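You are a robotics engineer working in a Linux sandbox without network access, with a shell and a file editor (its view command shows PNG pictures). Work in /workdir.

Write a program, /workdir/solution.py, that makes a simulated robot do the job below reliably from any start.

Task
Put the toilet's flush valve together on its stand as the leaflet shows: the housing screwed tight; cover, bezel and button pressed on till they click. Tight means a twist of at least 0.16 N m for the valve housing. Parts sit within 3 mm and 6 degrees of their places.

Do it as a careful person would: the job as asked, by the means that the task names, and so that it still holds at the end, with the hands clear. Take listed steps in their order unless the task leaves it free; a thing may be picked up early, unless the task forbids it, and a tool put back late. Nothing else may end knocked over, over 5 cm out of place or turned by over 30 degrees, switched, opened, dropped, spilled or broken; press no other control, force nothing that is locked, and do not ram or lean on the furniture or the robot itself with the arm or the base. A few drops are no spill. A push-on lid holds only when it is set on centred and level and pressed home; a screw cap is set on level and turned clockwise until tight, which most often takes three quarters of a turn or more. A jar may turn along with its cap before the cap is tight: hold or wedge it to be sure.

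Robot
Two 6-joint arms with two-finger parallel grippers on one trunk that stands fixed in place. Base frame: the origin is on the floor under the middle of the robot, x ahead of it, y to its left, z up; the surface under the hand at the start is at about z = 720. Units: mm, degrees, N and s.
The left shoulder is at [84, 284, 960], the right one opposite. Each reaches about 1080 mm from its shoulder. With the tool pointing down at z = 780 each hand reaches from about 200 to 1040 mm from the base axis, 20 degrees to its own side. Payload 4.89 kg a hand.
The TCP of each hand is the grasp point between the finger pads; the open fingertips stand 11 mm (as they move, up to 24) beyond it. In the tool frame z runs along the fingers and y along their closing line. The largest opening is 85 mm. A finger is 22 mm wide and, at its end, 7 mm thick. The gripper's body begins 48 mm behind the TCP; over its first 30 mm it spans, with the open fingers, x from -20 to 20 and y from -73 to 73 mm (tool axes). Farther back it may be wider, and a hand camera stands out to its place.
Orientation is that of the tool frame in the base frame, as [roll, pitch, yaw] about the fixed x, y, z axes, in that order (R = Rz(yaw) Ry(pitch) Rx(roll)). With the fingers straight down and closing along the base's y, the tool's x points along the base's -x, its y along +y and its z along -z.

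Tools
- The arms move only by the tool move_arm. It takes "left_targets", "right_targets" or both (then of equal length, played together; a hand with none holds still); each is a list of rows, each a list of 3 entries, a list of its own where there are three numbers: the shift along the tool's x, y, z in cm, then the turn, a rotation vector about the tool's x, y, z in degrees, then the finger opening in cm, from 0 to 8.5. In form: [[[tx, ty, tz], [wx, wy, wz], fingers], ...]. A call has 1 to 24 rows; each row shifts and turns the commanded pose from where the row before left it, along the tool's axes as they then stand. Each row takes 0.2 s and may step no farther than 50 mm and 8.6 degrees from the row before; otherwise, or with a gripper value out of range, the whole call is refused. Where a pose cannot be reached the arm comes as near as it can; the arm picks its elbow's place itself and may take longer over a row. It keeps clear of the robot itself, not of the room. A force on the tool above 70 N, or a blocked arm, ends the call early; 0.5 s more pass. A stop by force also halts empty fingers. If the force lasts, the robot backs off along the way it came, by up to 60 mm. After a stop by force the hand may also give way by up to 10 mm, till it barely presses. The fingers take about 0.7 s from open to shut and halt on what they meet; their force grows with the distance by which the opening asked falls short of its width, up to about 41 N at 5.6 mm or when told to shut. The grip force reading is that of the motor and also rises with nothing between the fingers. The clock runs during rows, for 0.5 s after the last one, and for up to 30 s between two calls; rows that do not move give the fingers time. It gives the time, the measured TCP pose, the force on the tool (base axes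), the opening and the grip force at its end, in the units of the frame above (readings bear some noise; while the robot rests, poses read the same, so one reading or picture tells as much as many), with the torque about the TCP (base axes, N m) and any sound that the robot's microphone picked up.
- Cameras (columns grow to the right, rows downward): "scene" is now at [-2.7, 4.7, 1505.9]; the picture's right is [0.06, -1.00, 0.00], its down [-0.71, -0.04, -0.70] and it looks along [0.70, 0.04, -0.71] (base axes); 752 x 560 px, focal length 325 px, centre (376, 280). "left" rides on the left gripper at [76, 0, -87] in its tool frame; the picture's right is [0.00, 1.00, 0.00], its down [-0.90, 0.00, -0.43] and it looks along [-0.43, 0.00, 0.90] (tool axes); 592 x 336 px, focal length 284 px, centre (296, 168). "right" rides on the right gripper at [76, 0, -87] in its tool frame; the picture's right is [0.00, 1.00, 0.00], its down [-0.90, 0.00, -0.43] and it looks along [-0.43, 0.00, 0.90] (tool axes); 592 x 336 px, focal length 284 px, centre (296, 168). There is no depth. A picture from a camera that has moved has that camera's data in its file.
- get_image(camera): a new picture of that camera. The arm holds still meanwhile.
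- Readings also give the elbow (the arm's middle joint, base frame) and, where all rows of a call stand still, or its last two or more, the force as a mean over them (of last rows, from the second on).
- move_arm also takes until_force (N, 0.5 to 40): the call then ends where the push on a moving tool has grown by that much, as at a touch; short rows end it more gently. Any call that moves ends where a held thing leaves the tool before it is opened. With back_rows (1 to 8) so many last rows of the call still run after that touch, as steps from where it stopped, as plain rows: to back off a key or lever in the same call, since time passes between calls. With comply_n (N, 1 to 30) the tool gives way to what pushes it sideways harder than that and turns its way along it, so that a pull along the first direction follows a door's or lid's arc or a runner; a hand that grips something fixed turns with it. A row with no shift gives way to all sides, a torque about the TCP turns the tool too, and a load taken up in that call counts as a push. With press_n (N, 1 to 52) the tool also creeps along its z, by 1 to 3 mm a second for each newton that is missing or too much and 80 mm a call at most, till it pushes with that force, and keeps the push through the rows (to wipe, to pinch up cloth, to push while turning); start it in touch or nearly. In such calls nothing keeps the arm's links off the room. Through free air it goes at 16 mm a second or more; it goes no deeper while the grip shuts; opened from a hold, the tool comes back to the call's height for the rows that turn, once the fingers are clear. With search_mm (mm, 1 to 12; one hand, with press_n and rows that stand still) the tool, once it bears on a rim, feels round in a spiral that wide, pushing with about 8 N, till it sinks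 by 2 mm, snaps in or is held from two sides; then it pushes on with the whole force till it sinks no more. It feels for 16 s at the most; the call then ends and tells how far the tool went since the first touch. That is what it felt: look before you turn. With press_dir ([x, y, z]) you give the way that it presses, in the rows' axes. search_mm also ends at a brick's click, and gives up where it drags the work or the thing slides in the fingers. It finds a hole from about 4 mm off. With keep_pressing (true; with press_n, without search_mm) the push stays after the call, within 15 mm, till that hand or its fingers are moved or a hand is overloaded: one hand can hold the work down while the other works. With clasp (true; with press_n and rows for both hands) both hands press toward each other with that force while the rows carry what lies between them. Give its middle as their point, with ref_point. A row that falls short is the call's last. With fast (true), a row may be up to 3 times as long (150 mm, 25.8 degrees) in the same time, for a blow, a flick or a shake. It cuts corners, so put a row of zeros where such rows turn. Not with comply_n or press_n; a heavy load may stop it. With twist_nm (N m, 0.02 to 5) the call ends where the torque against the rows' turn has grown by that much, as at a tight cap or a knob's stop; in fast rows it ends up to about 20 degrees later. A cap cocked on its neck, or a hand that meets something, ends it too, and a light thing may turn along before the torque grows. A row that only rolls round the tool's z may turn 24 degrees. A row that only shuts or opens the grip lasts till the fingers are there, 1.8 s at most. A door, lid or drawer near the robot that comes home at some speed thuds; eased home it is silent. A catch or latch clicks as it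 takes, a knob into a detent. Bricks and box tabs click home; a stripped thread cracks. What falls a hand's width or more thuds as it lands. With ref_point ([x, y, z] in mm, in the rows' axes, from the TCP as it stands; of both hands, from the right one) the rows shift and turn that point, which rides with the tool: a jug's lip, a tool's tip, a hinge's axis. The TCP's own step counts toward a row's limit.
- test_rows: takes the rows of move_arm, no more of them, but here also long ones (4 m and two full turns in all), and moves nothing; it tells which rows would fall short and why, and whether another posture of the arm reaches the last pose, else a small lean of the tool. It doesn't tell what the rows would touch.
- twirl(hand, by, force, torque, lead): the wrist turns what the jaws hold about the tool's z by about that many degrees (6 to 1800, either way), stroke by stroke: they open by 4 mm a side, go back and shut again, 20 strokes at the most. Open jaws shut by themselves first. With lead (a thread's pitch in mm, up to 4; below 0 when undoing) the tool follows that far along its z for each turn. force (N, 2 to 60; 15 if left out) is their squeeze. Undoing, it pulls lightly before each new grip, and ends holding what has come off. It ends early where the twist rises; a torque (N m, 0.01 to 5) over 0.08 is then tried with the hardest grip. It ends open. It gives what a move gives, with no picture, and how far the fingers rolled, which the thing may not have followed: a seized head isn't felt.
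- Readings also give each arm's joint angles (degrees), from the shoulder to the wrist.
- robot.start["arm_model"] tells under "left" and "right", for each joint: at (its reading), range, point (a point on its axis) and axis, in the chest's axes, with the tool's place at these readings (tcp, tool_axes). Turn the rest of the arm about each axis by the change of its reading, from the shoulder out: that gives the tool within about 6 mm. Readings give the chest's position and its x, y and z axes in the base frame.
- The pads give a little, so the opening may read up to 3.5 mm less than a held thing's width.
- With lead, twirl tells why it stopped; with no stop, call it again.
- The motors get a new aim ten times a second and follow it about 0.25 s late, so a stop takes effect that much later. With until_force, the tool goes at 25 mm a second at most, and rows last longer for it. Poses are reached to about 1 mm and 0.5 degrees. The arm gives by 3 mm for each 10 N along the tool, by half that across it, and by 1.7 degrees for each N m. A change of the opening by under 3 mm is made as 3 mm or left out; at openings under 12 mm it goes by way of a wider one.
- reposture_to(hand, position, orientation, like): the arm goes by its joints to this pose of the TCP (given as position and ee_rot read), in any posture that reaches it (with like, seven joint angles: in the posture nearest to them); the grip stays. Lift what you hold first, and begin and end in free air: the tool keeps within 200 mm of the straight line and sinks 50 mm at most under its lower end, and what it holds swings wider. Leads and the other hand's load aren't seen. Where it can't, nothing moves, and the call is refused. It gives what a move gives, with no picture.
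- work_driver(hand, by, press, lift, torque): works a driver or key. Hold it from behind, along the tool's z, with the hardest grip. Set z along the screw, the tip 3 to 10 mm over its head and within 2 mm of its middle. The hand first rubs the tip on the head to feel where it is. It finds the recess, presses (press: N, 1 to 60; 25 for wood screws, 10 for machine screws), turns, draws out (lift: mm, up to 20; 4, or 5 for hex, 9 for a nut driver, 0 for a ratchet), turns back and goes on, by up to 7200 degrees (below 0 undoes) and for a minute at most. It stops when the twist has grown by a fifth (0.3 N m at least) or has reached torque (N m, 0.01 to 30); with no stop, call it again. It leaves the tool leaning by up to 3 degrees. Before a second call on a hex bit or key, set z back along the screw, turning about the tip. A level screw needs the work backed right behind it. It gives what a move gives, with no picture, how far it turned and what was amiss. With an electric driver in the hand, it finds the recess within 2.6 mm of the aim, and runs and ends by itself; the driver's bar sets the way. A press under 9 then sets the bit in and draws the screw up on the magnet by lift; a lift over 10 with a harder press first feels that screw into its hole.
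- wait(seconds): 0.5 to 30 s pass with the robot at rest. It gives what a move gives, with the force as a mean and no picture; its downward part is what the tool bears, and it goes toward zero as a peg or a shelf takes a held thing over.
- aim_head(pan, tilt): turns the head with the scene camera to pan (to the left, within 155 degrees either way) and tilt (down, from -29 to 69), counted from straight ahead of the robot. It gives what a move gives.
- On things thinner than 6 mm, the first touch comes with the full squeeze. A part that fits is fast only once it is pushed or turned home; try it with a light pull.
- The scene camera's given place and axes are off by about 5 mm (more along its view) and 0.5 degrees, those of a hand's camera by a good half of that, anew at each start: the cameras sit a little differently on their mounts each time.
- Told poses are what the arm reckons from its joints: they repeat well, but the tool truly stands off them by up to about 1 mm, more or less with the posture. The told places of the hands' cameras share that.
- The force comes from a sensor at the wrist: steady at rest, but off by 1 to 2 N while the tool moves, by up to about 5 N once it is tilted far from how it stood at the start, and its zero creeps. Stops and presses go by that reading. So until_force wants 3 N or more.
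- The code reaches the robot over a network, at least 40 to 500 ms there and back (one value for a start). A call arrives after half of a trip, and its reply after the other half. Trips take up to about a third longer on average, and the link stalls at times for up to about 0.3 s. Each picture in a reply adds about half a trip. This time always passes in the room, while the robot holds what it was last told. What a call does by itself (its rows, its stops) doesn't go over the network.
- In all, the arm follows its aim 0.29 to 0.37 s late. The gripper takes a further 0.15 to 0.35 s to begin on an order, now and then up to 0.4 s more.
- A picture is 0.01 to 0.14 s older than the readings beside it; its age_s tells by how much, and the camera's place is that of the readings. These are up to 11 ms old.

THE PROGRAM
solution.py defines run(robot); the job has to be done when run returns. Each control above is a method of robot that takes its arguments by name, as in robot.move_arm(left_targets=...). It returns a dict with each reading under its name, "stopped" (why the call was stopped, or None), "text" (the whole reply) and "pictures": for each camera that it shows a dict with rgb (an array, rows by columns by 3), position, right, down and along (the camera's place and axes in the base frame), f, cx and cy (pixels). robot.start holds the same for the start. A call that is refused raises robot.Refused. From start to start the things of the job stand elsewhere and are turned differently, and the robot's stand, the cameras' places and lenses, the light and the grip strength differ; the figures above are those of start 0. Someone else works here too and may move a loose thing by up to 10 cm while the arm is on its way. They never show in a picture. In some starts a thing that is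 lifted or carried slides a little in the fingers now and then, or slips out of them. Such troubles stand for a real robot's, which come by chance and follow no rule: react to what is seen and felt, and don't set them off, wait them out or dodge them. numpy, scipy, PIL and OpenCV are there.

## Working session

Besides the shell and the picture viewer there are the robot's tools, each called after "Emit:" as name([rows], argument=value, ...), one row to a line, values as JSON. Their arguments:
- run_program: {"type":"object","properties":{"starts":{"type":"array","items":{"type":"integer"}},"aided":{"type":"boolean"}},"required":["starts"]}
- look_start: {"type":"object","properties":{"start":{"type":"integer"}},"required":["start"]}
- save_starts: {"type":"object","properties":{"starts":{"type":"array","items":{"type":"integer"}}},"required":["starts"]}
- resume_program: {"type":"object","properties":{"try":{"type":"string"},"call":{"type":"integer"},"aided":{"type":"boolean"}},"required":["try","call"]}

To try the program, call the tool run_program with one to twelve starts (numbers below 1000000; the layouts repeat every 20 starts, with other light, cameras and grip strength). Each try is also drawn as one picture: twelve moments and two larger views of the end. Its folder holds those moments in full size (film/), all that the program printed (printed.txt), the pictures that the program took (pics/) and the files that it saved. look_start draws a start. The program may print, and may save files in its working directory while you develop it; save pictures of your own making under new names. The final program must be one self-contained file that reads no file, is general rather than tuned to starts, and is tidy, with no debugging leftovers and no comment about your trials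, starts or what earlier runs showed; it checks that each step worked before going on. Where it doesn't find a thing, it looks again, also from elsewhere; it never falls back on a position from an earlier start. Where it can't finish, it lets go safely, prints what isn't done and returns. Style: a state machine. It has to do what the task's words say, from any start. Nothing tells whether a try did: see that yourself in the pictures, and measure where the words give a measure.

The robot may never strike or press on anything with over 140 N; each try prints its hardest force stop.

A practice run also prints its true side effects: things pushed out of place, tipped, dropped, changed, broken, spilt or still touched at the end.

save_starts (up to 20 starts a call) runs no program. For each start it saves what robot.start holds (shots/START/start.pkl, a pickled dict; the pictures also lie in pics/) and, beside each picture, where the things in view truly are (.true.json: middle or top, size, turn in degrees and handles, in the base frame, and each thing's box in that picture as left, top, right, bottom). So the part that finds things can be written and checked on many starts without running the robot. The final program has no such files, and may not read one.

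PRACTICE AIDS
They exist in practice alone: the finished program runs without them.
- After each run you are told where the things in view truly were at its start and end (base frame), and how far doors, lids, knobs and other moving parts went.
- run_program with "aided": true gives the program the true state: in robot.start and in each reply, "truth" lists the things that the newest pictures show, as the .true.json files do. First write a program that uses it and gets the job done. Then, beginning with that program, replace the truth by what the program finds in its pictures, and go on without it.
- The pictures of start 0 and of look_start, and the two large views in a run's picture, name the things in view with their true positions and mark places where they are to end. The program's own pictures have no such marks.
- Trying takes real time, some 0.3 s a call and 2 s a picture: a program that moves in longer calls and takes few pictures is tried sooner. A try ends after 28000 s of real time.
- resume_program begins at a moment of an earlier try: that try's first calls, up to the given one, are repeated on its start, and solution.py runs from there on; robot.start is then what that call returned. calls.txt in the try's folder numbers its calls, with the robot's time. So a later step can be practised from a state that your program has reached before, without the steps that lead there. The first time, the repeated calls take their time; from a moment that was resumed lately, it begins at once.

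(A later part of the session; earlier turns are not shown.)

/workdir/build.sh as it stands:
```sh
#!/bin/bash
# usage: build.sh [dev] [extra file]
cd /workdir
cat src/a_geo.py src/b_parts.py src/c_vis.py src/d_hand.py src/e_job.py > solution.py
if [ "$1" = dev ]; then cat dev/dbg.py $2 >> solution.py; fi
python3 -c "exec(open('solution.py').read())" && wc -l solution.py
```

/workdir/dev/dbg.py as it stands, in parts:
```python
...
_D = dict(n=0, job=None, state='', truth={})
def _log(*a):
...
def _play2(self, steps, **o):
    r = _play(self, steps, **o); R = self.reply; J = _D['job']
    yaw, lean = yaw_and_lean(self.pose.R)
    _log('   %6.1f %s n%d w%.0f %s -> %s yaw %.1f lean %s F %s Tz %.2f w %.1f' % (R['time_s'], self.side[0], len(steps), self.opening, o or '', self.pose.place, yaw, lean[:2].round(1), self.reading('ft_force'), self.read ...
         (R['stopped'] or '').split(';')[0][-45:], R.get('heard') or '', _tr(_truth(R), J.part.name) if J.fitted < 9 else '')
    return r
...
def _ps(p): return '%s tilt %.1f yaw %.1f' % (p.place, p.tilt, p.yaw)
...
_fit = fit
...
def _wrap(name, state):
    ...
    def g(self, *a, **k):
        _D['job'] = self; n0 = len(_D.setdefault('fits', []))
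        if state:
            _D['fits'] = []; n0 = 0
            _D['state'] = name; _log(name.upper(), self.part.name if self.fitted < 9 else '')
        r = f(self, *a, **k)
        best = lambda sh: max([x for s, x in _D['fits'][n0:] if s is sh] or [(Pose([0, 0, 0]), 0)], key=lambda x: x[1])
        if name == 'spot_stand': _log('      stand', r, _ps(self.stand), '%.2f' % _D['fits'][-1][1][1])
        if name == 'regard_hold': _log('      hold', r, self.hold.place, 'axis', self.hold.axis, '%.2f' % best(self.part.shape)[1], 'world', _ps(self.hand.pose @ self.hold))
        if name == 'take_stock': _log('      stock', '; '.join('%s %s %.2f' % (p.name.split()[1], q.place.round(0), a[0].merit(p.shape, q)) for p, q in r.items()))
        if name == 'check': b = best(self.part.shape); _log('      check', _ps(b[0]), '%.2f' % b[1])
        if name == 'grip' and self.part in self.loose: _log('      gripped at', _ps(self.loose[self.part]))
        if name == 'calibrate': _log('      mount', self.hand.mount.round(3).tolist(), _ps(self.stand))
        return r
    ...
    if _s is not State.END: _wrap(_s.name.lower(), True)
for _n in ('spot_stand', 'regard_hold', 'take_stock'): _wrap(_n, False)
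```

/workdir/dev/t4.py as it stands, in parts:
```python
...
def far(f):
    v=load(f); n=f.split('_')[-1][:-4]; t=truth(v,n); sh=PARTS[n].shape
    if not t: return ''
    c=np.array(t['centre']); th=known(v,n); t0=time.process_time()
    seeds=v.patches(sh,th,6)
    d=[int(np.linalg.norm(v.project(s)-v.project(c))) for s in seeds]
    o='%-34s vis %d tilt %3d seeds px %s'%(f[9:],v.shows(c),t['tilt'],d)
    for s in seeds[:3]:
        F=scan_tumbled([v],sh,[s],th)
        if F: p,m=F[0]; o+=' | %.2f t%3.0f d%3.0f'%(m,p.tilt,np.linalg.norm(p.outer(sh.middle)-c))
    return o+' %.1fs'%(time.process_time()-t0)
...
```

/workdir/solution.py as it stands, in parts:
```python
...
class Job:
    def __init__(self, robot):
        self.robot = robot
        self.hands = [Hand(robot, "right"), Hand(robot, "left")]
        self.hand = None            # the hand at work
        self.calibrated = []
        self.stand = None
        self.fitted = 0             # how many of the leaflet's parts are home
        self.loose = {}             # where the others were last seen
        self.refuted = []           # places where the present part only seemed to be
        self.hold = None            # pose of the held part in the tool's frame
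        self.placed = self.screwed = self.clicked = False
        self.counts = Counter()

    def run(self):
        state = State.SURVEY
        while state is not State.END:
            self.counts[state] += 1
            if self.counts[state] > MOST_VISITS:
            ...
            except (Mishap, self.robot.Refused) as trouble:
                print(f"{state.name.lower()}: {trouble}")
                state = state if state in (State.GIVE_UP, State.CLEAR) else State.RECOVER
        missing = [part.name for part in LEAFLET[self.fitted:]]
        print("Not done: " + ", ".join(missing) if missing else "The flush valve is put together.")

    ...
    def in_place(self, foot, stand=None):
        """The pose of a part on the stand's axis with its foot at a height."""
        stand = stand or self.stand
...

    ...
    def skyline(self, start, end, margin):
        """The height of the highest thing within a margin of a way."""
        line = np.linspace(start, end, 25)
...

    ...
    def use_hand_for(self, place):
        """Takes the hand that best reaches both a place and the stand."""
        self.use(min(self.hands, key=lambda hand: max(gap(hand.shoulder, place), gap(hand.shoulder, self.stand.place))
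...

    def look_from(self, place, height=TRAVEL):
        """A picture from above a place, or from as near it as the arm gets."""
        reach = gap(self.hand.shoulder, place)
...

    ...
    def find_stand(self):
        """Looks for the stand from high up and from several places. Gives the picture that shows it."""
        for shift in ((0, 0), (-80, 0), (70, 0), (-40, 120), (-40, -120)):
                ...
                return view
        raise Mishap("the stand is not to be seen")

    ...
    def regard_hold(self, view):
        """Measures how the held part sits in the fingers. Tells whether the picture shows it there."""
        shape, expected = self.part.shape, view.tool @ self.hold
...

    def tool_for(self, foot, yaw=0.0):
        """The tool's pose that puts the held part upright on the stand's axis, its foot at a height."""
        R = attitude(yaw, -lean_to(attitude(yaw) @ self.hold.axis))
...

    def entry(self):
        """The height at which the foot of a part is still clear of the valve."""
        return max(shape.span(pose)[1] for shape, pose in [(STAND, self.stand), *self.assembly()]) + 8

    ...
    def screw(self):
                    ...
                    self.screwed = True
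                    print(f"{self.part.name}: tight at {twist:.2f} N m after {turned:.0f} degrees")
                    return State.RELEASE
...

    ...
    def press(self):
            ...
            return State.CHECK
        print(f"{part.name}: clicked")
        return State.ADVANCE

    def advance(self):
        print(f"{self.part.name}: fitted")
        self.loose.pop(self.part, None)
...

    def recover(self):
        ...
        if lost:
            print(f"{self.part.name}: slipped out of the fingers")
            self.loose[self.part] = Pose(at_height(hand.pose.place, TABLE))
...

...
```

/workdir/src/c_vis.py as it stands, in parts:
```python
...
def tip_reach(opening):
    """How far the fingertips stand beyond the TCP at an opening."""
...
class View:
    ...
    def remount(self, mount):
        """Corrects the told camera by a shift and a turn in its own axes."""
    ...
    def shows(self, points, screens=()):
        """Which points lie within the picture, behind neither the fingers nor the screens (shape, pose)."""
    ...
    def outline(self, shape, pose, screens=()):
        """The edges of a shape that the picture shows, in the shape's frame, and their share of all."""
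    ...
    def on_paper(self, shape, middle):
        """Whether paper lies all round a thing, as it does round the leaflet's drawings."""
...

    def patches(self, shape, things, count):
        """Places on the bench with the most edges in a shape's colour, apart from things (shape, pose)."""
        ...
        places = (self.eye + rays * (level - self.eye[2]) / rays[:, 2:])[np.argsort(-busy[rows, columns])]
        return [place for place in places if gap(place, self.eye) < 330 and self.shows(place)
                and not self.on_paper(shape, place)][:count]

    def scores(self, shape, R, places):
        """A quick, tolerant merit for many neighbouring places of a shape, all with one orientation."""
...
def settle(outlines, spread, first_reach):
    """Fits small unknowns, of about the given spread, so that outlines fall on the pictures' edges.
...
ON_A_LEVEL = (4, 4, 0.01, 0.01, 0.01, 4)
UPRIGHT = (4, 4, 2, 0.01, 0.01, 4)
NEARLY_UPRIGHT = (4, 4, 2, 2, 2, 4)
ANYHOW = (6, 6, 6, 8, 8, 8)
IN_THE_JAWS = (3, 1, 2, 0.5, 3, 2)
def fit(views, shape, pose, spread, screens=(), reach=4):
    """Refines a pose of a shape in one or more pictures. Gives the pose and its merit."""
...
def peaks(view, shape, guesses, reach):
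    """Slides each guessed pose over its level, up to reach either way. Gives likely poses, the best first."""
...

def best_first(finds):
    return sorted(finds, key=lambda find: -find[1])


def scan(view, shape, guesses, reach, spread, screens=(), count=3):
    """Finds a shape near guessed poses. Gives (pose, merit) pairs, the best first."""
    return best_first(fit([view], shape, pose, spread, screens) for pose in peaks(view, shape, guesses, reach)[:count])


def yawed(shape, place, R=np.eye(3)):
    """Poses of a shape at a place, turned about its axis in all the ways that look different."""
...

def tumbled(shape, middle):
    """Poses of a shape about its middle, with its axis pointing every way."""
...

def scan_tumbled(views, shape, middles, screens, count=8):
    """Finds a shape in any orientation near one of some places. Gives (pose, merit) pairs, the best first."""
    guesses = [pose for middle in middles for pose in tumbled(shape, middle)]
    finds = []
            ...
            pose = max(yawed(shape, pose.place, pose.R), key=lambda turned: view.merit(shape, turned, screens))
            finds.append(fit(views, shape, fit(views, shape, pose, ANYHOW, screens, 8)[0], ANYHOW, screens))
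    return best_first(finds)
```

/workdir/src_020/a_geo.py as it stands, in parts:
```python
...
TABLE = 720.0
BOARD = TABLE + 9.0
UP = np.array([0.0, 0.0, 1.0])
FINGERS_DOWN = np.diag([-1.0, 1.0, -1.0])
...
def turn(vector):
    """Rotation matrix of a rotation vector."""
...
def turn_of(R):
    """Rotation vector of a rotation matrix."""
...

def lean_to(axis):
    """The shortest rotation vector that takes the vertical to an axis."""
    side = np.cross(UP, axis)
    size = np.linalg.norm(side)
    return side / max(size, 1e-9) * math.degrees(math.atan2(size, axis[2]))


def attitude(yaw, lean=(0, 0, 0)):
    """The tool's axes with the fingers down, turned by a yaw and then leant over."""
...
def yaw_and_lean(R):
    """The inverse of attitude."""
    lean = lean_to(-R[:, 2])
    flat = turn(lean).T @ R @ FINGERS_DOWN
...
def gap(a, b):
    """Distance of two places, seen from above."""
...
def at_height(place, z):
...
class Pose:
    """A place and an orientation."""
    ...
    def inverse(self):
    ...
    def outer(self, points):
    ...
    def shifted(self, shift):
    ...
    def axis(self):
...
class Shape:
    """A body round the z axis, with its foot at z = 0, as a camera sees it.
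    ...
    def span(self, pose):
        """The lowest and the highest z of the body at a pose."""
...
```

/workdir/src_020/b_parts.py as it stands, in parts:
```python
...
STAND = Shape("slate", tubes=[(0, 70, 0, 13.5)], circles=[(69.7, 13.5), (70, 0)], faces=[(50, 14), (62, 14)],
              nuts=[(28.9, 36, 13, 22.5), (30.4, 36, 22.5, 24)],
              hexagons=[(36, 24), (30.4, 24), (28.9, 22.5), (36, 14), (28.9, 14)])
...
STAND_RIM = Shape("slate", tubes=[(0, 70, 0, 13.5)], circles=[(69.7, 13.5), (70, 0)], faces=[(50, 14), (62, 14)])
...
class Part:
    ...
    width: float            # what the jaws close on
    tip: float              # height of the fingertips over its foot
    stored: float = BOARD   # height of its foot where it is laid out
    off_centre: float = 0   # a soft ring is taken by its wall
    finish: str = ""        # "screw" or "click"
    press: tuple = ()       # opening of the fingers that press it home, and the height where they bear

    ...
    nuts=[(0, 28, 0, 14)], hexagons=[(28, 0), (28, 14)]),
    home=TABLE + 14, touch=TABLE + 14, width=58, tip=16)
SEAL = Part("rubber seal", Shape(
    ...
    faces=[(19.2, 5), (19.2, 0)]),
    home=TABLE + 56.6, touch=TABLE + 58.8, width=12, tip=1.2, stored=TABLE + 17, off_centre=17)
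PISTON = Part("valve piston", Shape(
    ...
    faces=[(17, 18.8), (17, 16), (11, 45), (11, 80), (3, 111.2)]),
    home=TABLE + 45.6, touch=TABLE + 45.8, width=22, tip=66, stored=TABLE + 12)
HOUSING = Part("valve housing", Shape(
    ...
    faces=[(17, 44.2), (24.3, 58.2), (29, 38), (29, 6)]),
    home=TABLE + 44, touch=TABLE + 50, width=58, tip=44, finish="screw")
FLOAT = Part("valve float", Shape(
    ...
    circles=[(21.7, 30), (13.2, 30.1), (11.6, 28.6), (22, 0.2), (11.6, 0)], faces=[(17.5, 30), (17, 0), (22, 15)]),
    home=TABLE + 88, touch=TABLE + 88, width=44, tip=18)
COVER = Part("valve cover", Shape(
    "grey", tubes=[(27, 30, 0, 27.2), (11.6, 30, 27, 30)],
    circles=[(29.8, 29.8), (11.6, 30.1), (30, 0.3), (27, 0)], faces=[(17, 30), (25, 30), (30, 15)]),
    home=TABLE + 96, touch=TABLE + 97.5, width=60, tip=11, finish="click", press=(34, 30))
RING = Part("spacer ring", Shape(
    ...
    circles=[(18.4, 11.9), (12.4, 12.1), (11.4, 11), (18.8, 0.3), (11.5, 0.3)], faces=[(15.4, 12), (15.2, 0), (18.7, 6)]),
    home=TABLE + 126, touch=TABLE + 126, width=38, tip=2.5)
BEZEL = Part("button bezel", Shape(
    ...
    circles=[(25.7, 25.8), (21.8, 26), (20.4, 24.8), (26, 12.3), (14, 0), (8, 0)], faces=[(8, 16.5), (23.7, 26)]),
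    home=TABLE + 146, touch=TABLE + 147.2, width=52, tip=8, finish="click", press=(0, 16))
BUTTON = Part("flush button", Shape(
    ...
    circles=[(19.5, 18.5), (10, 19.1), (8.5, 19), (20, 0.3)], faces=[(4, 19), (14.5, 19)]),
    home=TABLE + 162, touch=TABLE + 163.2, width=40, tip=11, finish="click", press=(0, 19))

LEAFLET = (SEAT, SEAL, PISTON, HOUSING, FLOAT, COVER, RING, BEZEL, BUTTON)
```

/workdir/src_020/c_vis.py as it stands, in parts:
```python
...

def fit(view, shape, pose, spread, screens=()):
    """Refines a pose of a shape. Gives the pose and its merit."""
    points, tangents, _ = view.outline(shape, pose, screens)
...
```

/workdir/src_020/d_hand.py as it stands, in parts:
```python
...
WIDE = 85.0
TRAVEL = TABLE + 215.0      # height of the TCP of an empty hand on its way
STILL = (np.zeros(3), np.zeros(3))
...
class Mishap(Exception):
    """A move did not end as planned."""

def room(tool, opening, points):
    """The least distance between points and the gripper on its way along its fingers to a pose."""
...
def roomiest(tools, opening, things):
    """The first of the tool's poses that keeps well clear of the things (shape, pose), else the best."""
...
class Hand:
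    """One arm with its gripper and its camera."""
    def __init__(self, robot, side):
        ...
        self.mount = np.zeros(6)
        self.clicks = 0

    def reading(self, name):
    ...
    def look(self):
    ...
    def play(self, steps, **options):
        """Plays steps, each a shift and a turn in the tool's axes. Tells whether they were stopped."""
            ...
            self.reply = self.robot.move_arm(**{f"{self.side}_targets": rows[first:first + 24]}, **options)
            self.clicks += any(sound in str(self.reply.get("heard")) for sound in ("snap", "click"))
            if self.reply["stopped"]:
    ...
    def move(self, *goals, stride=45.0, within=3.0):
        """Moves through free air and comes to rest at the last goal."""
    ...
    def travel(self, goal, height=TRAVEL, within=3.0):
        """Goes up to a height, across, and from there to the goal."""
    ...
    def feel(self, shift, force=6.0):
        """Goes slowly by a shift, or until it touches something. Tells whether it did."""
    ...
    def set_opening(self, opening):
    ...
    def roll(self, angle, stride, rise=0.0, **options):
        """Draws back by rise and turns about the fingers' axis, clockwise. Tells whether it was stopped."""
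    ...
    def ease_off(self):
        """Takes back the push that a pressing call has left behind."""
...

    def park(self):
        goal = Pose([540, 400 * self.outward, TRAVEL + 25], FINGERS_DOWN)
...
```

```bash
cd /workdir && python3 - <<'EOF'
p='src/a_geo.py'; s=open(p).read()
s=s.replace('''def lean_to(axis):
    """The shortest rotation vector that takes the vertical to an axis."""
    side = np.cross(UP, axis)
    size = np.linalg.norm(side)
    return side / max(size, 1e-9) * math.degrees(math.atan2(size, axis[2]))
''','''def arc(start, end):
    """The shortest rotation vector that takes one direction to another."""
    side = np.cross(start, end)
    size = np.linalg.norm(side)
    return side / max(size, 1e-9) * math.degrees(math.atan2(size, start @ end))
''')
s=s.replace('lean = lean_to(-R[:, 2])','lean = arc(UP, -R[:, 2])')
open(p,'w').write(s)

p='src/b_parts.py'; s=open(p).read()
s=s.replace('''    tip: float              # height of the fingertips over its foot
''','''    tip: float              # height of the fingertips over its foot
    waist: float            # height over its foot at which it is taken crosswise
''')
s=s.replace('''    off_centre: float = 0   # a soft ring is taken by its wall
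''','''    off_centre: float = 0   # a soft ring is taken by its wall
    reversible: bool = False
''')
s=s.replace('width=58, tip=16)','width=58, tip=16, waist=28.5)')
s=s.replace('width=12, tip=1.2, stored=TABLE + 17, off_centre=17)','width=12, tip=1.2, waist=2.5, stored=TABLE + 17,\n    off_centre=17, reversible=True)')
s=s.replace('width=22, tip=66, stored','width=22, tip=66, waist=55, stored')
s=s.replace('width=58, tip=44, finish','width=58, tip=44, waist=28, finish')
s=s.replace('width=44, tip=18)','width=44, tip=18, waist=15, reversible=True)')
s=s.replace('width=60, tip=11, finish','width=60, tip=11, waist=16, finish')
s=s.replace('width=38, tip=2.5)','width=38, tip=2.5, waist=6, reversible=True)')
s=s.replace('width=52, tip=8, finish','width=52, tip=8, waist=19, finish')
s=s.replace('width=40, tip=11, finish','width=40, tip=11, waist=10, finish')
s=s.replace('''    circles=[(29.8, 29.8), (11.6, 30.1), (30, 0.3), (27, 0)], faces=[(17, 30), (25, 30), (30, 15)]),''',
'''    circles=[(29.8, 29.8), (11.6, 30.1), (30, 0.3), (27, 0), (26.8, 27), (13.3, 27)],
    faces=[(17, 30), (25, 30), (30, 15), (20, 27)]),''')
open(p,'w').write(s)

p='src/c_vis.py'; s=open(p).read()
s=s.replace('''        return [place for place in places if gap(place, self.eye) < 330 and self.shows(place)
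                and not self.on_paper(shape, place)][:count]
''','''        return [place for place in places if gap(place, self.eye) < 330 and self.shows(place)]
''').replace('def patches(self, shape, things, count):','def patches(self, shape, things):')
s=s.replace('''    """Finds a shape in any orientation near one of some places. Gives (pose, merit) pairs, the best first."""
''','''    """Finds a shape in any orientation near one of some places. Gives (pose, merit) pairs.

    Those come first that account for the most edges."""
    def evidence(find):
        return (find[1] - 0.35) * sum(len(view.outline(shape, find[0], screens)[0]) for view in views)

''').replace('''            finds.append(fit(views, shape, fit(views, shape, pose, ANYHOW, screens, 8)[0], ANYHOW, screens))
    return best_first(finds)
''','''            finds.append(fit(views, shape, fit(views, shape, pose, ANYHOW, screens, 8)[0], ANYHOW, screens))
    finds += [fit(views, shape, flipped(shape, pose), ANYHOW, screens) for pose, _ in sorted(finds, key=evidence)[-2:]]
    return sorted(finds, key=evidence, reverse=True)
''')
s=s.replace('''def best_first(finds):
    return sorted(finds, key=lambda find: -find[1])


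''','').replace('''    return best_first(fit([view], shape, pose, spread, screens) for pose in peaks(view, shape, guesses, reach)[:count])
''','''    finds = [fit([view], shape, pose, spread, screens) for pose in peaks(view, shape, guesses, reach)[:count]]
    return sorted(finds, key=lambda find: -find[1])
''')
s=s.replace('''def tumbled(shape, middle):''','''def flipped(shape, pose):
    """The pose of a shape that is turned end for end."""
    return pose.turned(180 * pose.R[:, 0], pose.outer(shape.middle))


def tumbled(shape, middle):''')
open(p,'w').write(s)
EOF
sed -i 's/seeds=v.patches(sh,th,6)/seeds=v.patches(sh,th)[:6]/; s/Pool(4)/Pool(2)/' dev/t4.py
cat > src/e_job.py <<'EOF'
# ----------------------------------------------------------------------------------------- the job

class State(Enum):
    SURVEY = auto()         # find the stand
    CALIBRATE = auto()      # measure on the stand how the hands' cameras sit
    SEEK = auto()           # look over the bench for the next part
    SIGHT = auto()          # measure from close by a part that stands as it was laid out
    EXAMINE = auto()        # measure from three sides a part that may lie anyhow
    GRIP = auto()
    SET_DOWN = auto()       # put a badly held part on the bench, for a better grip
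    CARRY = auto()          # bring it over the stand and line it up
    INSERT = auto()
    SCREW = auto()
    RELEASE = auto()
    CHECK = auto()          # see that it sits in its place
    PRESS = auto()
    ADVANCE = auto()        # go on to the leaflet's next step
    RECOVER = auto()        # after a move that was stopped or fell short
    GIVE_UP = auto()
    CLEAR = auto()          # take the hands away
    END = auto()


MOST_VISITS = 20            # to one state for one part
SURE = 0.55                 # merits
LIKELY = 0.42
TIGHT = 0.25                # twist at the wrist, with a margin for friction over the 0.16 that is asked
ASKEW = 30.0                # up to this tilt a part is taken from its top
NUDGES = ((0, 0), (0, 0), (1.3, 0), (-1.3, 0), (0, 1.3), (0, -1.3))


class Job:
    def __init__(self, robot):
        self.robot = robot
        self.hands = [Hand(robot, "right"), Hand(robot, "left")]
        self.hand = None            # the hand at work
        self.calibrated = []
        self.stand = None
        self.bench = None           # where the stand was first seen, between the boards and before the leaflet
        self.fitted = 0             # how many of the leaflet's parts are home
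        self.loose = {}             # where the others were last seen
        self.begin_part()

    def begin_part(self):
        self.counts = Counter()
        self.strayed = False        # it may no longer stand upright where it was laid out
        self.outlooks = []          # places from which the bench is still to be searched
        self.leads = []             # each a list of places where its middle may be
        self.refuted = []           # places where it only seemed to be
        self.tried = []             # the tool's poses in grips that failed
        self.width = None           # of the present grip
        self.hold = None            # its pose in the tool's frame
        self.screwed = False

    def run(self):
        state = State.SURVEY
        while state is not State.END:
            self.counts[state] += 1
            if self.counts[state] > MOST_VISITS:
                state = {State.GIVE_UP: State.CLEAR, State.CLEAR: State.END}.get(state, State.GIVE_UP)
                continue
            try:
                state = getattr(self, state.name.lower())()
            except (Mishap, self.robot.Refused) as trouble:
                print(f"{state.name.lower()}: {trouble}")
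                state = state if state in (State.GIVE_UP, State.CLEAR) else State.RECOVER
        missing = [part.name for part in LEAFLET[self.fitted:]]
        print("Not done: " + ", ".join(missing) if missing else "The flush valve is put together.")

    # What is known of the bench

    @property
    def part(self):
        return LEAFLET[self.fitted]

    def in_place(self, foot, stand=None):
        """The pose of a part on the stand's axis with its foot at a height."""
        stand = stand or self.stand
        return Pose(at_height(stand.place, foot), stand.R)

    def assembly(self, stand=None):
        return [(part.shape, self.in_place(part.home, stand)) for part in LEAFLET[:self.fitted]]

    def held(self):
        return [(self.part.shape, self.hand.pose @ self.hold)] if self.hold else []

    def others(self):
        return [(part.shape, pose) for part, pose in self.loose.items() if part is not self.part]

    def obstacles(self):
        return [(STAND, self.stand), *self.assembly(), *self.others()]

    def skyline(self, start, end, margin):
        """The height of the highest thing within a margin of a way."""
        line = np.linspace(start, end, 25)
        return max([BOARD + 20] + [shape.span(pose)[1] for shape, pose in self.obstacles()
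                                   if min(gap(place, pose.place) for place in line) < margin + shape.radius])

    def entry(self):
        """The height at which the foot of a part is still clear of the valve."""
        return max(shape.span(pose)[1] for shape, pose in [(STAND, self.stand), *self.assembly()]) + 8

    def sits(self, pose):
        """Whether the present part is in its place at a pose, or lacks only the screwing or the pressing."""
        highest = self.part.home if self.screwed else self.part.touch
        return (gap(pose.place, self.stand.place) < 2.8 and pose.tilt < 5
                and self.part.home - 3 < pose.place[2] < highest + 3.5)

    def plausible(self, view, part, middle):
        """Whether a find is neither one of the leaflet's drawings nor known to be false."""
        beyond = middle[0] - self.bench[0]
        return not (beyond > 200 or (beyond > 130 and view.on_paper(part.shape, middle))
                    or (part is self.part and any(gap(middle, place) < 15 for place in self.refuted)))

    def on_the_stand(self):
        """The lead for a part that may have landed on the valve."""
        lowest, half = self.part.touch, self.part.shape.height / 2
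        return [at_height(self.stand.place, foot + half) for foot in np.arange(lowest, max(self.entry(), lowest + 1), 18)]

    # Looking

    def use(self, hand):
        for other in self.hands:
            if other is not hand:
                other.park()
        self.hand = hand

    def use_hand_for(self, place):
        """Takes the hand that best reaches both a place and the stand."""
        self.use(min(self.hands, key=lambda hand: max(gap(hand.shoulder, place), gap(hand.shoulder, self.stand.place))
                     - 40 * (hand is self.hand)))

    def look_from(self, place, height=TRAVEL, yaw=0.0):
        """A picture from above a place, or from as near it as the arm gets."""
        hand = self.hand
        place = hand.shoulder + (place[:2] - hand.shoulder) * min(1.0, 830 / gap(hand.shoulder, place))
        far = gap(hand.pose.place, place) > 60
        hand.travel(Pose(at_height(place, height), attitude(yaw)), max(height, TRAVEL * far), within=10)
        return hand.look()

    def spot_stand(self, view, reach=130, screens=(), socket=False):
        """Looks for the stand round its last place, and for its socket if asked. Tells whether it was found."""
        shape = STAND if socket else STAND_RIM
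        spread = ON_A_LEVEL if self.hand in self.calibrated else UPRIGHT
        finds = scan(view, shape, yawed(shape, self.stand.place), reach, spread, self.held())
        for guess in [pose for pose, _ in finds[:1] if socket] + [self.stand] + [pose for pose, _ in finds]:
            hiding = [*self.assembly(guess), *self.held(), *screens]
            pose, merit = fit([view], shape, fit([view], shape, guess, spread, hiding)[0], spread, hiding)
            if merit > SURE:
                self.stand = Pose(at_height(pose.place, TABLE), pose.R if socket else self.stand.R)
                return True
        return False

    def find_stand(self):
        """Looks for the stand from high up and from several places. Gives the picture that shows it."""
        for shift in ((20, 0), (-80, 0), (70, 0), (-40, 120), (-40, -120)):
            view = self.look_from(self.stand.place[:2] + shift, TRAVEL + 40)
            if self.spot_stand(view, 200, socket=not self.fitted):
                return view
        raise Mishap("the stand is not to be seen")

    def take_stock(self, view):
        """Notes the loose parts that a picture shows upright. Gives their poses."""
        self.spot_stand(view, socket=not self.fitted)
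        things = self.assembly()
        finds = [(merit, part, pose) for part in LEAFLET[self.fitted:] for pose, merit in
                 scan(view, part.shape, yawed(part.shape, at_height(view.eye, part.stored)), 380, UPRIGHT, count=4)]
        seen = {}
        for merit, part, pose in sorted(finds, key=lambda find: -find[0]):
            needed = SURE if part in self.loose else LIKELY
            taken = any(gap(pose.place, other.place) < 0.8 * (part.shape.radius + shape.radius) for shape, other in things)
            if merit < needed or part in seen or taken or not self.plausible(view, part, pose.outer(part.shape.middle)):
                continue
            if view.merit(part.shape, pose, [(STAND, self.stand), *things]) > LIKELY:
                seen[part] = pose
                things.append((part.shape, pose))
        self.loose.update(seen)
        return seen

    def strays_in(self, view):
        """Leads for the present part that a picture gives, whichever way it may lie."""
        shape, finds = self.part.shape, []
        patches = view.patches(shape, self.assembly() + self.others())
        for place in [place for place in patches if self.plausible(view, self.part, place)][:3]:
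            finds += [(merit, pose.outer(shape.middle)) for pose, merit in
                      scan_tumbled([view], shape, [place], self.obstacles())[:1] if merit > SURE]
        return [[at_height(middle, z) for z in sorted({max(middle[2], TABLE), patches[0][2]})]
                for _, middle in sorted(finds, key=lambda find: -find[0]) if self.plausible(view, self.part, middle)]

    def regard_hold(self, view):
        """Measures how the held part sits in the fingers. Tells whether the picture shows it there."""
        shape, expected = self.part.shape, view.tool @ self.hold
        pads = view.tool.outer(UP * (tip_reach(view.opening) - 8))
        guesses = [expected.turned(view.tool.R[:, 1] * tilt, pads).shifted(view.tool.R @ (across, 0, along))
                   for tilt in (0, -9, 9, -18, 18) for across in (0, -3, 3) for along in (0, 4)]
        pose, merit = fit([view], shape, expected, IN_THE_JAWS)
        if merit < 0.85:
            rough = sorted(guesses[1:], key=lambda guess: -view.scores(shape, guess.R, guess.place[None])[0])
            for guess in rough[:4]:
                other, other_merit = fit([view], shape, guess, IN_THE_JAWS)
                if other_merit > merit + 0.05:
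                    pose, merit = other, other_merit
        if merit > LIKELY:
            self.hold = view.tool.inverse() @ pose
        return merit > LIKELY

    # Planning

    def grips_from_the_top(self, pose):
        """The tool's poses that take the present part along its axis, those with the fingers highest first."""
        part, tools = self.part, []
        for yaw in (0, 20, -20, 40, -40, 60, -60, 85, -85):
            R = attitude(yaw, arc(UP, pose.axis))
            for side in (1, -1):
                tools.append(Pose(pose.outer(UP * (part.tip + tip_reach(part.width))) + side * part.off_centre * R[:, 1], R))
        return sorted(tools, key=lambda tool: -round((tool.place[2] - abs(tool.R[2, 1]) * part.width) / 4))

    def grips_crosswise(self, pose, width):
        """The tool's poses that take a fallen part by its waist, those first that right it the most."""
        part, tools = self.part, []
        for yaw in sorted(range(-125, 126, 5), key=abs):
            closing = attitude(yaw)[:, 1]
            if abs(closing @ pose.axis) < 0.06:
                for lean in (35, 0, -30):
                    R = attitude(yaw, -lean * closing)
                    tips = pose.outer(UP * part.waist) + 8 * R[:, 2]
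                    tips[2] = max(tips[2], part.shape.span(pose)[0] + 2.5 + 11 * abs(R[2, 0]))
                    tools.append(Pose(tips - tip_reach(width) * R[:, 2], R))
        return sorted(tools, key=lambda tool: round(3 * tool.R @ (-0.25, 0, 1) @ pose.axis, 1))

    def choose_grip(self, pose):
        """Sets the grip's width. Gives the tool's pose for it and the one from which the fingers set out."""
        part = self.part
        self.width = 2 * part.shape.radius if part.off_centre and pose.tilt > ASKEW else part.width
        tools = self.grips_crosswise(pose, self.width) if pose.tilt > ASKEW else self.grips_from_the_top(pose)
        untried = [tool for tool in tools if not any(
            gap(tool.place, other.place) < 20 and np.linalg.norm(turn_of(tool.R.T @ other.R)) < 28 for other in self.tried)]
        opening = clear_of(self.width)
        tool = roomiest(untried or tools, opening, self.obstacles())
        top = max(self.skyline(pose.place, pose.place, 62), part.shape.span(pose)[1]) + 12 + 50 * abs(tool.R[2, 1])
        return tool, tool.shifted(tool.axis * ((top - tool.place[2]) / tool.axis[2] - tip_reach(opening)))

    def tool_for(self, foot, yaw=0.0):
        """The tool's pose that puts the held part upright on the stand's axis, its foot at a height."""
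        R = attitude(yaw, arc(attitude(yaw) @ self.hold.axis, UP))
        if self.part.shape.nuts:
            R = turn(((self.stand.yaw - Pose(UP, R @ self.hold.R).yaw + 30) % 60 - 30) * UP) @ R
        return Pose(at_height(self.stand.place, foot) - R @ self.hold.place, R)

    def tool_for_the_bench(self):
        """The tool's pose that rests the held part before the boards, as nearly upright as the hand allows."""
        shape, yaw = self.part.shape, math.copysign(90, self.hand.yaw)
        flat = attitude(yaw)
        attitudes = [attitude(yaw, arc(flat @ self.hold.axis, axis)) for axis in (UP, flat[:, 0], -flat[:, 0], -UP)]
        R = next((R for R in attitudes if R[2, 2] < -0.4 and R[2, 0] > -0.6), flat)
        resting = Pose(np.zeros(3), R) @ self.hold
        foot = np.r_[resting.outer(shape.middle)[:2], shape.span(resting)[0]]
        tools = [Pose(self.bench + (-175, y * self.hand.outward, 0) - foot, R) for y in (120, 40, 200, -40)]
        return roomiest(tools, WIDE + 60, self.obstacles())

    # The states

    def survey(self):
        def views():
            if self.counts[State.SURVEY] == 1:
                yield from (hand.view(self.robot.start) for hand in self.hands)
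            for x, y in ((600, -80), (600, 120), (450, -200), (450, 200), (740, -200), (740, 200)):
                self.use(self.hands[y > 0])
                yield self.look_from(np.array([x, y]), TRAVEL + 80)

        for view in views():
            for pose, merit in scan(view, STAND, yawed(STAND, at_height(view.eye, TABLE)), 420, UPRIGHT)[:1]:
                if merit > SURE:
                    self.stand = Pose(at_height(pose.place, TABLE), pose.R)
                    self.bench = self.stand.place
                    return State.CALIBRATE
        return State.GIVE_UP

    def calibrate(self):
        hand = self.hands[len(self.calibrated)]
        self.use(hand)
        views = [self.find_stand()]
        rough = self.stand
        views += [self.look_from(rough.place, TABLE + 75, yaw) for yaw in (60, 0, -60)]
        edges = [view.outline(STAND, rough)[:2] for view in views]

        def placed(x):
            return rough.turned(x[2] * UP, rough.place).shifted([x[0], x[1], 0])

        def outlines(x):
            pose = placed(x)
            for view in views:
                view.remount(x[3:])
            return [(view, pose.outer(points), tangents @ pose.R.T) for view, (points, tangents) in zip(views, edges)]

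        x = settle(outlines, (5, 5, 5, 3, 3, 6, 0.5, 0.5, 0.5), 12)
        outlines(x)
        if min(view.merit(STAND, placed(x)) for view in views) < SURE:
            return State.CALIBRATE
        self.stand, hand.mount = placed(x), x[3:]
        self.calibrated.append(hand)
        self.take_stock(views[0])
        return State.SEEK if len(self.calibrated) == len(self.hands) else State.CALIBRATE

    def seek(self):
        last = self.loose.pop(self.part, None)
        if last or not self.outlooks:
            centre = last.place[:2] - (15, 0) if last else self.bench[:2]
            grid = [self.bench[:2] + (x, y) for x in (-260, -140, -20, 100) for y in (0, 200, -200, 400, -400)]
            self.outlooks = [centre] + sorted(grid, key=lambda place: gap(place, centre))
        while self.outlooks:
            place = self.outlooks.pop(0)
            self.use_hand_for(place)
            view = self.look_from(place)
            pose = self.take_stock(view).get(self.part)
            if pose and not self.strayed:
                return State.SIGHT if last and gap(pose.place, last.place) < 12 else State.SEEK
            if self.strayed:
                self.loose.pop(self.part, None)
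                self.leads = self.strays_in(view) or [[pose.outer(self.part.shape.middle)] for _ in [pose] if pose]
                if self.leads:
                    return State.EXAMINE
        self.counts["rounds"] += 1
        self.strayed, self.refuted, self.leads = True, [], [self.on_the_stand()]
        return State.EXAMINE if self.counts["rounds"] < 3 else State.GIVE_UP

    def sight(self):
        part, hand, pose = self.part, self.hand, self.loose[self.part]
        hand.set_opening(WIDE)
        hand.travel(self.choose_grip(pose)[1], hand.pose.place[2])
        view = hand.look()
        guesses = [Pose(at_height(pose.place, level), pose.R) for level in sorted({TABLE, BOARD, part.stored})]
        finds = scan(view, part.shape, guesses, 14, UPRIGHT, self.obstacles())
        if not finds or finds[0][1] < LIKELY:
            self.counts["doubts"] += 1
            self.strayed = self.counts["doubts"] > 1
            return State.SEEK
        pose = finds[0][0]
        level = min(guesses, key=lambda guess: abs(guess.place[2] - pose.place[2])).place[2]
        if abs(level - pose.place[2]) < 3:
            ray = pose.outer(part.shape.middle) - view.eye
            pose, _ = fit([view], part.shape, pose.shifted(ray * (level - pose.place[2]) / ray[2]), ON_A_LEVEL,
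                          self.obstacles())
        self.loose[part] = pose
        return State.GRIP

    def examine(self):
        part, shape, middles = self.part, self.part.shape, self.leads.pop(0)
        place = middles[-1]
        self.use_hand_for(place)
        self.hand.opening = WIDE
        height = max(self.skyline(place, place, 80), place[2] + max(shape.radius, shape.height / 2)) + 45
        views = [self.look_from(place, height, yaw) for yaw in (0, 65, -65)]
        for pose, merit in scan_tumbled(views, shape, middles, self.obstacles())[:1]:
            if merit > SURE:
                if part.reversible and pose.tilt > 90:
                    pose = flipped(shape, pose)
                self.loose[part], self.leads = pose, []
                return self.next_step() if self.sits(pose) else State.GRIP
        self.refuted.append(place)
        return State.EXAMINE if self.leads else State.SEEK

    def grip(self):
        part, hand, pose = self.part, self.hand, self.loose[self.part]
        tool, hover = self.choose_grip(pose)
        self.tried.append(tool)
        hand.opening = clear_of(self.width)
        hand.travel(hover, max(hand.pose.place[2], hover.place[2]), within=0.9)
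        if hand.feel(tool.place - hand.pose.place) and (tool.place - hand.pose.place) @ tool.axis > 2:
            hand.move(hover, stride=20)
            return State.SEEK
        hand.set_opening(self.width - 7)
        self.hold = hand.pose.inverse() @ pose
        if hand.holding and hand.reading("width") < self.width + 8 and self.regard_hold(hand.look()):
            self.tried, self.screwed, hand.clicked = [], False, False
            return State.CARRY if self.hold.tilt > 168 else State.SET_DOWN
        self.let_go(hover)
        return State.SEEK

    def let_go(self, retreat):
        """Opens the fingers and draws them back to a pose."""
        self.hand.set_opening(clear_of(self.width))
        self.hold = None
        self.hand.ease_off()
        self.hand.move(retreat, stride=20)

    def set_down(self):
        hand, shape = self.hand, self.part.shape
        tool = self.tool_for_the_bench()
        hanging = max(gap(UP, UP), *np.linalg.norm(self.hold.outer(shape.hull), axis=1))
        height = self.skyline(hand.pose.place, tool.place, 110) + 10 + hanging
        hand.travel(tool.shifted(20 * UP), max(height, tool.place[2] + 40))
        if not hand.holding:
            return State.RECOVER
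        hand.feel(-26 * UP, 4.0)
        middle = (hand.pose @ self.hold).outer(shape.middle)
        self.let_go(hand.pose.shifted(-70 * hand.pose.axis))
        hand.rise()
        self.strayed, self.leads = True, [[middle]]
        self.loose[self.part] = Pose(middle)
        return State.EXAMINE

    def carry(self):
        hand, entry = self.hand, self.entry()
        yaws = (0, 60, -60) if self.part.shape.nuts else (0, 30, -30, 60, -60)
        seated = roomiest([self.tool_for(self.part.touch, yaw) for yaw in yaws], clear_of(self.width), self.others())
        yaw = yaw_and_lean(seated.R)[0]
        goal = self.tool_for(entry + 4, yaw)
        goal.place[2] = max(goal.place[2], TABLE + 125)
        height = max(self.skyline(hand.pose.place, goal.place, 70) + 15 + self.tool_for(0).place[2], goal.place[2])
        if gap(hand.pose.place, goal.place) < 10:
            height = goal.place[2]
        hand.travel(goal, height)
        view = hand.look()
        if not (hand.holding and self.regard_hold(view)):
            return State.RECOVER
        if self.hold.tilt < 168:
            return State.SET_DOWN
        before = self.stand
        if not self.spot_stand(view) or (not self.fitted and gap(before.place, self.stand.place) > 5):
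            self.find_stand()
            return State.CARRY
        if gap(before.place, self.stand.place) > 5 or gap(self.tool_for(entry, yaw).place, goal.place) > 5:
            return State.CARRY
        nudge = NUDGES[self.counts[State.INSERT] % len(NUDGES)]
        hand.move(self.tool_for(entry - 3, yaw).shifted([*nudge, 0]), within=0.9)
        return State.INSERT

    def insert(self):
        hand, part, start = self.hand, self.part, self.hand.pose

        def excess():
            return (hand.pose @ self.hold).place[2] - part.touch

        touched = hand.feel(-UP * (excess() + 6))
        if touched and part.shape.nuts and 2.5 < excess() < 9 and hand.holding:
            hand.play([STILL] * 8, press_n=14, comply_n=1)
        if not hand.holding:
            return State.RECOVER
        if touched and -5 < excess() < 2.5:
            return State.SCREW if part.finish == "screw" else State.RELEASE
        hand.move(start, stride=10)
        return State.CARRY if self.counts[State.INSERT] % 5 else State.SET_DOWN

    def screw(self):
        hand = self.hand
        grip = Pose(at_height(self.stand.place, TABLE + 112.5), attitude(110))
        self.width, self.hold = self.part.width, None
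        turned = twist = 0.0
        for _ in range(5):
            hand.set_opening(clear_of(self.width))
            hand.roll(hand.yaw - 110, 22, rise=8.0)
            hand.move(grip, stride=20, within=0.9)
            hand.set_opening(0.0)
            if not self.width - 9 < hand.reading("width") < self.width + 3:
                return State.RELEASE
            idle = hand.reading("ft_torque")[2]
            while hand.yaw > -107:
                start = hand.yaw
                if turned < 380:
                    stopped = hand.roll(min(start + 110, 400 - turned), 15, press_n=8, twist_nm=0.2)
                else:
                    stopped = hand.roll(min(start + 110, np.clip((TIGHT + 0.06 - twist) / 0.012, 3, 20)), 7, press_n=8)
                turned = max(turned + start - hand.yaw, 380 * stopped)
                twist = hand.reading("ft_torque")[2] - idle
                if twist >= TIGHT:
                    self.screwed = True
                    print(f"{self.part.name}: tight at {twist:.2f} N m")
                    return State.RELEASE
        return State.RELEASE

    def release(self):
        hand = self.hand
        top = max(self.entry(), self.part.touch + self.part.shape.height + 8)
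        self.let_go(Pose(at_height(hand.pose.place, top + 8 + tip_reach(clear_of(self.width))), hand.pose.R))
        return State.CHECK

    def check(self):
        part = self.part
        self.hand.opening = WIDE
        view = self.look_from(self.stand.place + (20, 0, 0), max(self.entry(), part.touch + part.shape.height + 8) + 35)
        if not self.spot_stand(view, screens=[(part.shape, self.in_place(part.home))]):
            view = self.find_stand()
        pose, merit = fit([view], part.shape, self.in_place(part.home), NEARLY_UPRIGHT,
                          [(STAND, self.stand), *self.assembly()])
        if merit > SURE and self.sits(pose):
            return self.next_step()
        self.strayed, self.leads = True, [self.on_the_stand()]
        self.loose[part] = self.in_place(part.home)
        return State.EXAMINE

    def next_step(self):
        """What is left to do for a part that sits on the valve."""
        if self.part.finish == "screw" and not self.screwed:
            return State.SCREW
        return State.PRESS if self.part.finish == "click" and not self.hand.clicked else State.ADVANCE

    def press(self):
        part, hand = self.part, self.hand
        opening, bearing = part.press
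        reach = tip_reach(opening)
        hand.opening = float(opening)
        hand.move(Pose(at_height(self.stand.place, max(self.entry(), part.touch + part.shape.height + 8) + reach),
                       FINGERS_DOWN), stride=15, within=0.9)
        start = hand.pose
        touched = hand.feel(UP * (part.home + bearing + reach - 4 - start.place[2]), 4.0)
        if touched and abs(hand.pose.place[2] - reach - bearing - part.touch) < 3:
            for force in (22, 36, 52, 52):
                if not hand.clicked:
                    hand.play([STILL] * 5, press_n=force)
            hand.ease_off()
        hand.move(start)
        if not hand.clicked:
            return State.CHECK
        print(f"{part.name}: clicked")
        return State.ADVANCE

    def advance(self):
        print(f"{self.part.name}: fitted")
        self.loose.pop(self.part, None)
        self.fitted += 1
        self.begin_part()
        return State.SEEK if self.fitted < len(LEAFLET) else State.CLEAR

    def recover(self):
        hand = self.hand
        if len(self.calibrated) < len(self.hands):
            return State.SURVEY
        hand.play([STILL] * 2)
        if self.hold and hand.holding:
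            return State.SET_DOWN if self.counts[State.RECOVER] % 2 == 0 or self.hold.tilt < 168 else State.CARRY
        if self.hold:
            print(f"{self.part.name}: slipped out of the fingers")
            self.strayed, self.loose[self.part] = True, Pose(at_height(hand.pose.place, TABLE))
        if self.width:
            self.let_go(hand.pose)
        hand.rise()
        return State.CHECK if self.counts[State.CARRY] and gap(hand.pose.place, self.stand.place) < 70 else State.SEEK

    def give_up(self):
        if self.hold and self.hand.holding:
            self.set_down()
        return State.CLEAR

    def clear(self):
        for hand in self.hands:
            hand.ease_off()
            hand.park()
        return State.END


def run(robot):
    Job(robot).run()
EOF
python3 - <<'EOF'
p='/workdir/src/e_job.py'; s=open(p).read()
s=s.replace("hanging = max(gap(UP, UP), *np.linalg.norm(self.hold.outer(shape.hull), axis=1))","hanging = np.linalg.norm(self.hold.outer(shape.hull), axis=1).max()")
s=s.replace("self.strays_in(view) or [[pose.outer(self.part.shape.middle)] for _ in [pose] if pose]","self.strays_in(view) or ([[pose.outer(self.part.shape.middle)]] if pose else [])")
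open(p,'w').write(s)
p='/workdir/src/d_hand.py'; s=open(p).read()
s=s.replace('''def room(tool, opening, points):''','''def clear_of(width):
    """The opening at which the fingers pass by a thing."""
    return width + min(20.0, 0.6 * width)


def room(tool, opening, points):''')
s=s.replace("self.clicks = 0","self.clicked = False")
s=s.replace("self.clicks += any(","self.clicked |= any(")
s=s.replace('''    def park(self):''','''    def rise(self):
        """Goes straight up to the height for travelling, and there points the fingers down."""
        self.travel(Pose(at_height(self.pose.place, max(TRAVEL, self.pose.place[2])), attitude(self.yaw)), within=10)

    def park(self):''')
open(p,'w').write(s)
p='/workdir/dev/dbg.py'; s=open(p).read()
s=s.replace('''def fit(view, shape, pose, spread, screens=()):
    r = _fit(view, shape, pose, spread, screens);''','''def fit(view, shape, *a):
    r = _fit(view, shape, *a);''')
s=s.replace("if name == 'grip' and self.part in self.loose: _log('      gripped at', _ps(self.loose[self.part]))","if name == 'sight' and self.part in self.loose: _log('      sighted at', _ps(self.loose[self.part]))\n        if name == 'strays_in': _log('      strays', [l[-1].round() for l in r])")
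s=s.replace("'take_stock'): _wrap","'take_stock', 'strays_in'): _wrap")
s+='''_st = scan_tumbled
def scan_tumbled(views, shape, middles, screens):
    r = _st(views, shape, middles, screens); out = []
    for p, m in r:
        if len(out) < 3 and not any(abs(p.tilt - q.tilt) < 8 and np.linalg.norm(p.place - q.place) < 6 for q, _ in out): out.append((p, m))
    _log('      tumbled', len(views), middles[-1].round(), ' | '.join('%s t%.0f %.2f' % (p.outer(shape.middle).round(1), p.tilt, m) for p, m in out)); return r
'''
open(p,'w').write(s)
EOF
./build.sh dev; export OMP_NUM_THREADS=1 OPENBLAS_NUM_THREADS=1; time python3 dev/t4.py near runs/022* | grep -v "float\|ring\|seal\|piston"
```

```text
1294 solution.py
start10/v012_far_seat.pkl          tilt 180 | 0.82 t177.6 [ 0.4  0.1 -1.3] | 0.49 t166.9 [ 4.3 -3.   0.3] | 0.47 t156.4 [ 6.5  1.3 -0.4] 8.1s
start14/v012_far_seat.pkl          tilt   0 | 0.61 t  2.4 [ 0.3 -1.2 -0.2] | 0.42 t136.3 [-0.7 -1.3  2.4] | 0.37 t 17.7 [-4.9 -2.4  0.7] 9.7s
start14/v050_far_housing.pkl       tilt  90 | 0.81 t 90.3 [ 1.3  0.6 -0.1] | 0.46 t 79.7 [-0.5  2.2 -1.4] | 0.32 t117.4 [-0.7  3.2 -4.3] 8.0s
start14/v057_far_cover.pkl         tilt 180 | 0.82 t178.9 [ 1.1  0.6 -0.6] | 0.75 t  0.7 [ 0.8  0.8 -0.4] | 0.51 t 27.3 [ 2.1  0.9 -1.8] 6.3s
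start14/v064_far_bezel.pkl         tilt   0 | 0.76 t  1.1 [0.2 0.6 0.1] | 0.63 t 14.5 [0.7 0.2 0.5] | 0.57 t 27.7 [3.4 1.3 0.2] 5.4s
start14/v071_far_button.pkl        tilt   0 | 0.82 t  1.9 [0.6 0.5 0.6] | 0.87 t179.3 [ 0.7  0.4 -1.4] | 0.61 t149.4 [-1.4 -0.2  6. ] 3.4s
start5/v012_far_seat.pkl           tilt   0 | 0.78 t  0.6 [ 0.3  0.2 -0.2] | 0.47 t 16.8 [ 4.2 -3.2 -3. ] | 0.39 t138.1 [0.3 1.8 3.3] 10.1s
start5/v047_far_housing.pkl        tilt  90 | 0.81 t 90.3 [-0.5 -1.1 -0.2] | 0.44 t 75.0 [-0.  -0.7 -1.2] | 0.43 t107.8 [-1.5 -2.4  4.4] 8.3s
start5/v054_far_cover.pkl          tilt 180 | 0.85 t179.7 [-0.8 -1.3 -0.3] | 0.77 t  0.3 [-1.  -1.2  0. ] | 0.56 t 30.1 [-1.  -1.2  1.3] 7.4s
real	1m36.490s
user	2m31.652s
sys	0m2.348s
```

```bash
cd /workdir && python3 - <<'EOF'
p='/workdir/src/e_job.py'; s=open(p).read()
s=s.replace('''            self.tried, self.screwed, hand.clicked = [], False, False
''','''            self.tried, self.screwed = [], False
            for either in self.hands:
                either.clicked = False
''')
open(p,'w').write(s)
EOF
cat > dev/x_spoil.py <<'EOF'

_grip0 = Job.grip; _regard0 = Job.regard_hold
def _grip_spoil(self):
    if 'spoil' not in _D:
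        k = int(self.bench[1] > 0)
        _D['spoil'] = dict(zip(LEAFLET, ([2,0,1,1,1,2,0,2,2],[1,0,1,2,0,1,1,1,1])[k]))
    part = self.part
    if _D['spoil'][part] > 0:
        _log('SPOIL')
        true = self.loose[part]
        self.loose[part] = true.turned(180 * true.R[:, 0], true.outer(UP * part.waist))
        Job.regard_hold = lambda s, v: True
        sp = Shape.span; fake = self.loose[part]; Shape.span = lambda sh, p: sp(sh, true if p is fake else p)
        try: r = _grip0(self)
        finally: Job.regard_hold = _regard0; Shape.span = sp
        if self.hold: _D['spoil'][part] -= 1
        return r
    return _grip0(self)
Job.grip = _grip_spoil
EOF
./build.sh dev dev/x_spoil.py
```

```text
1315 solution.py
```

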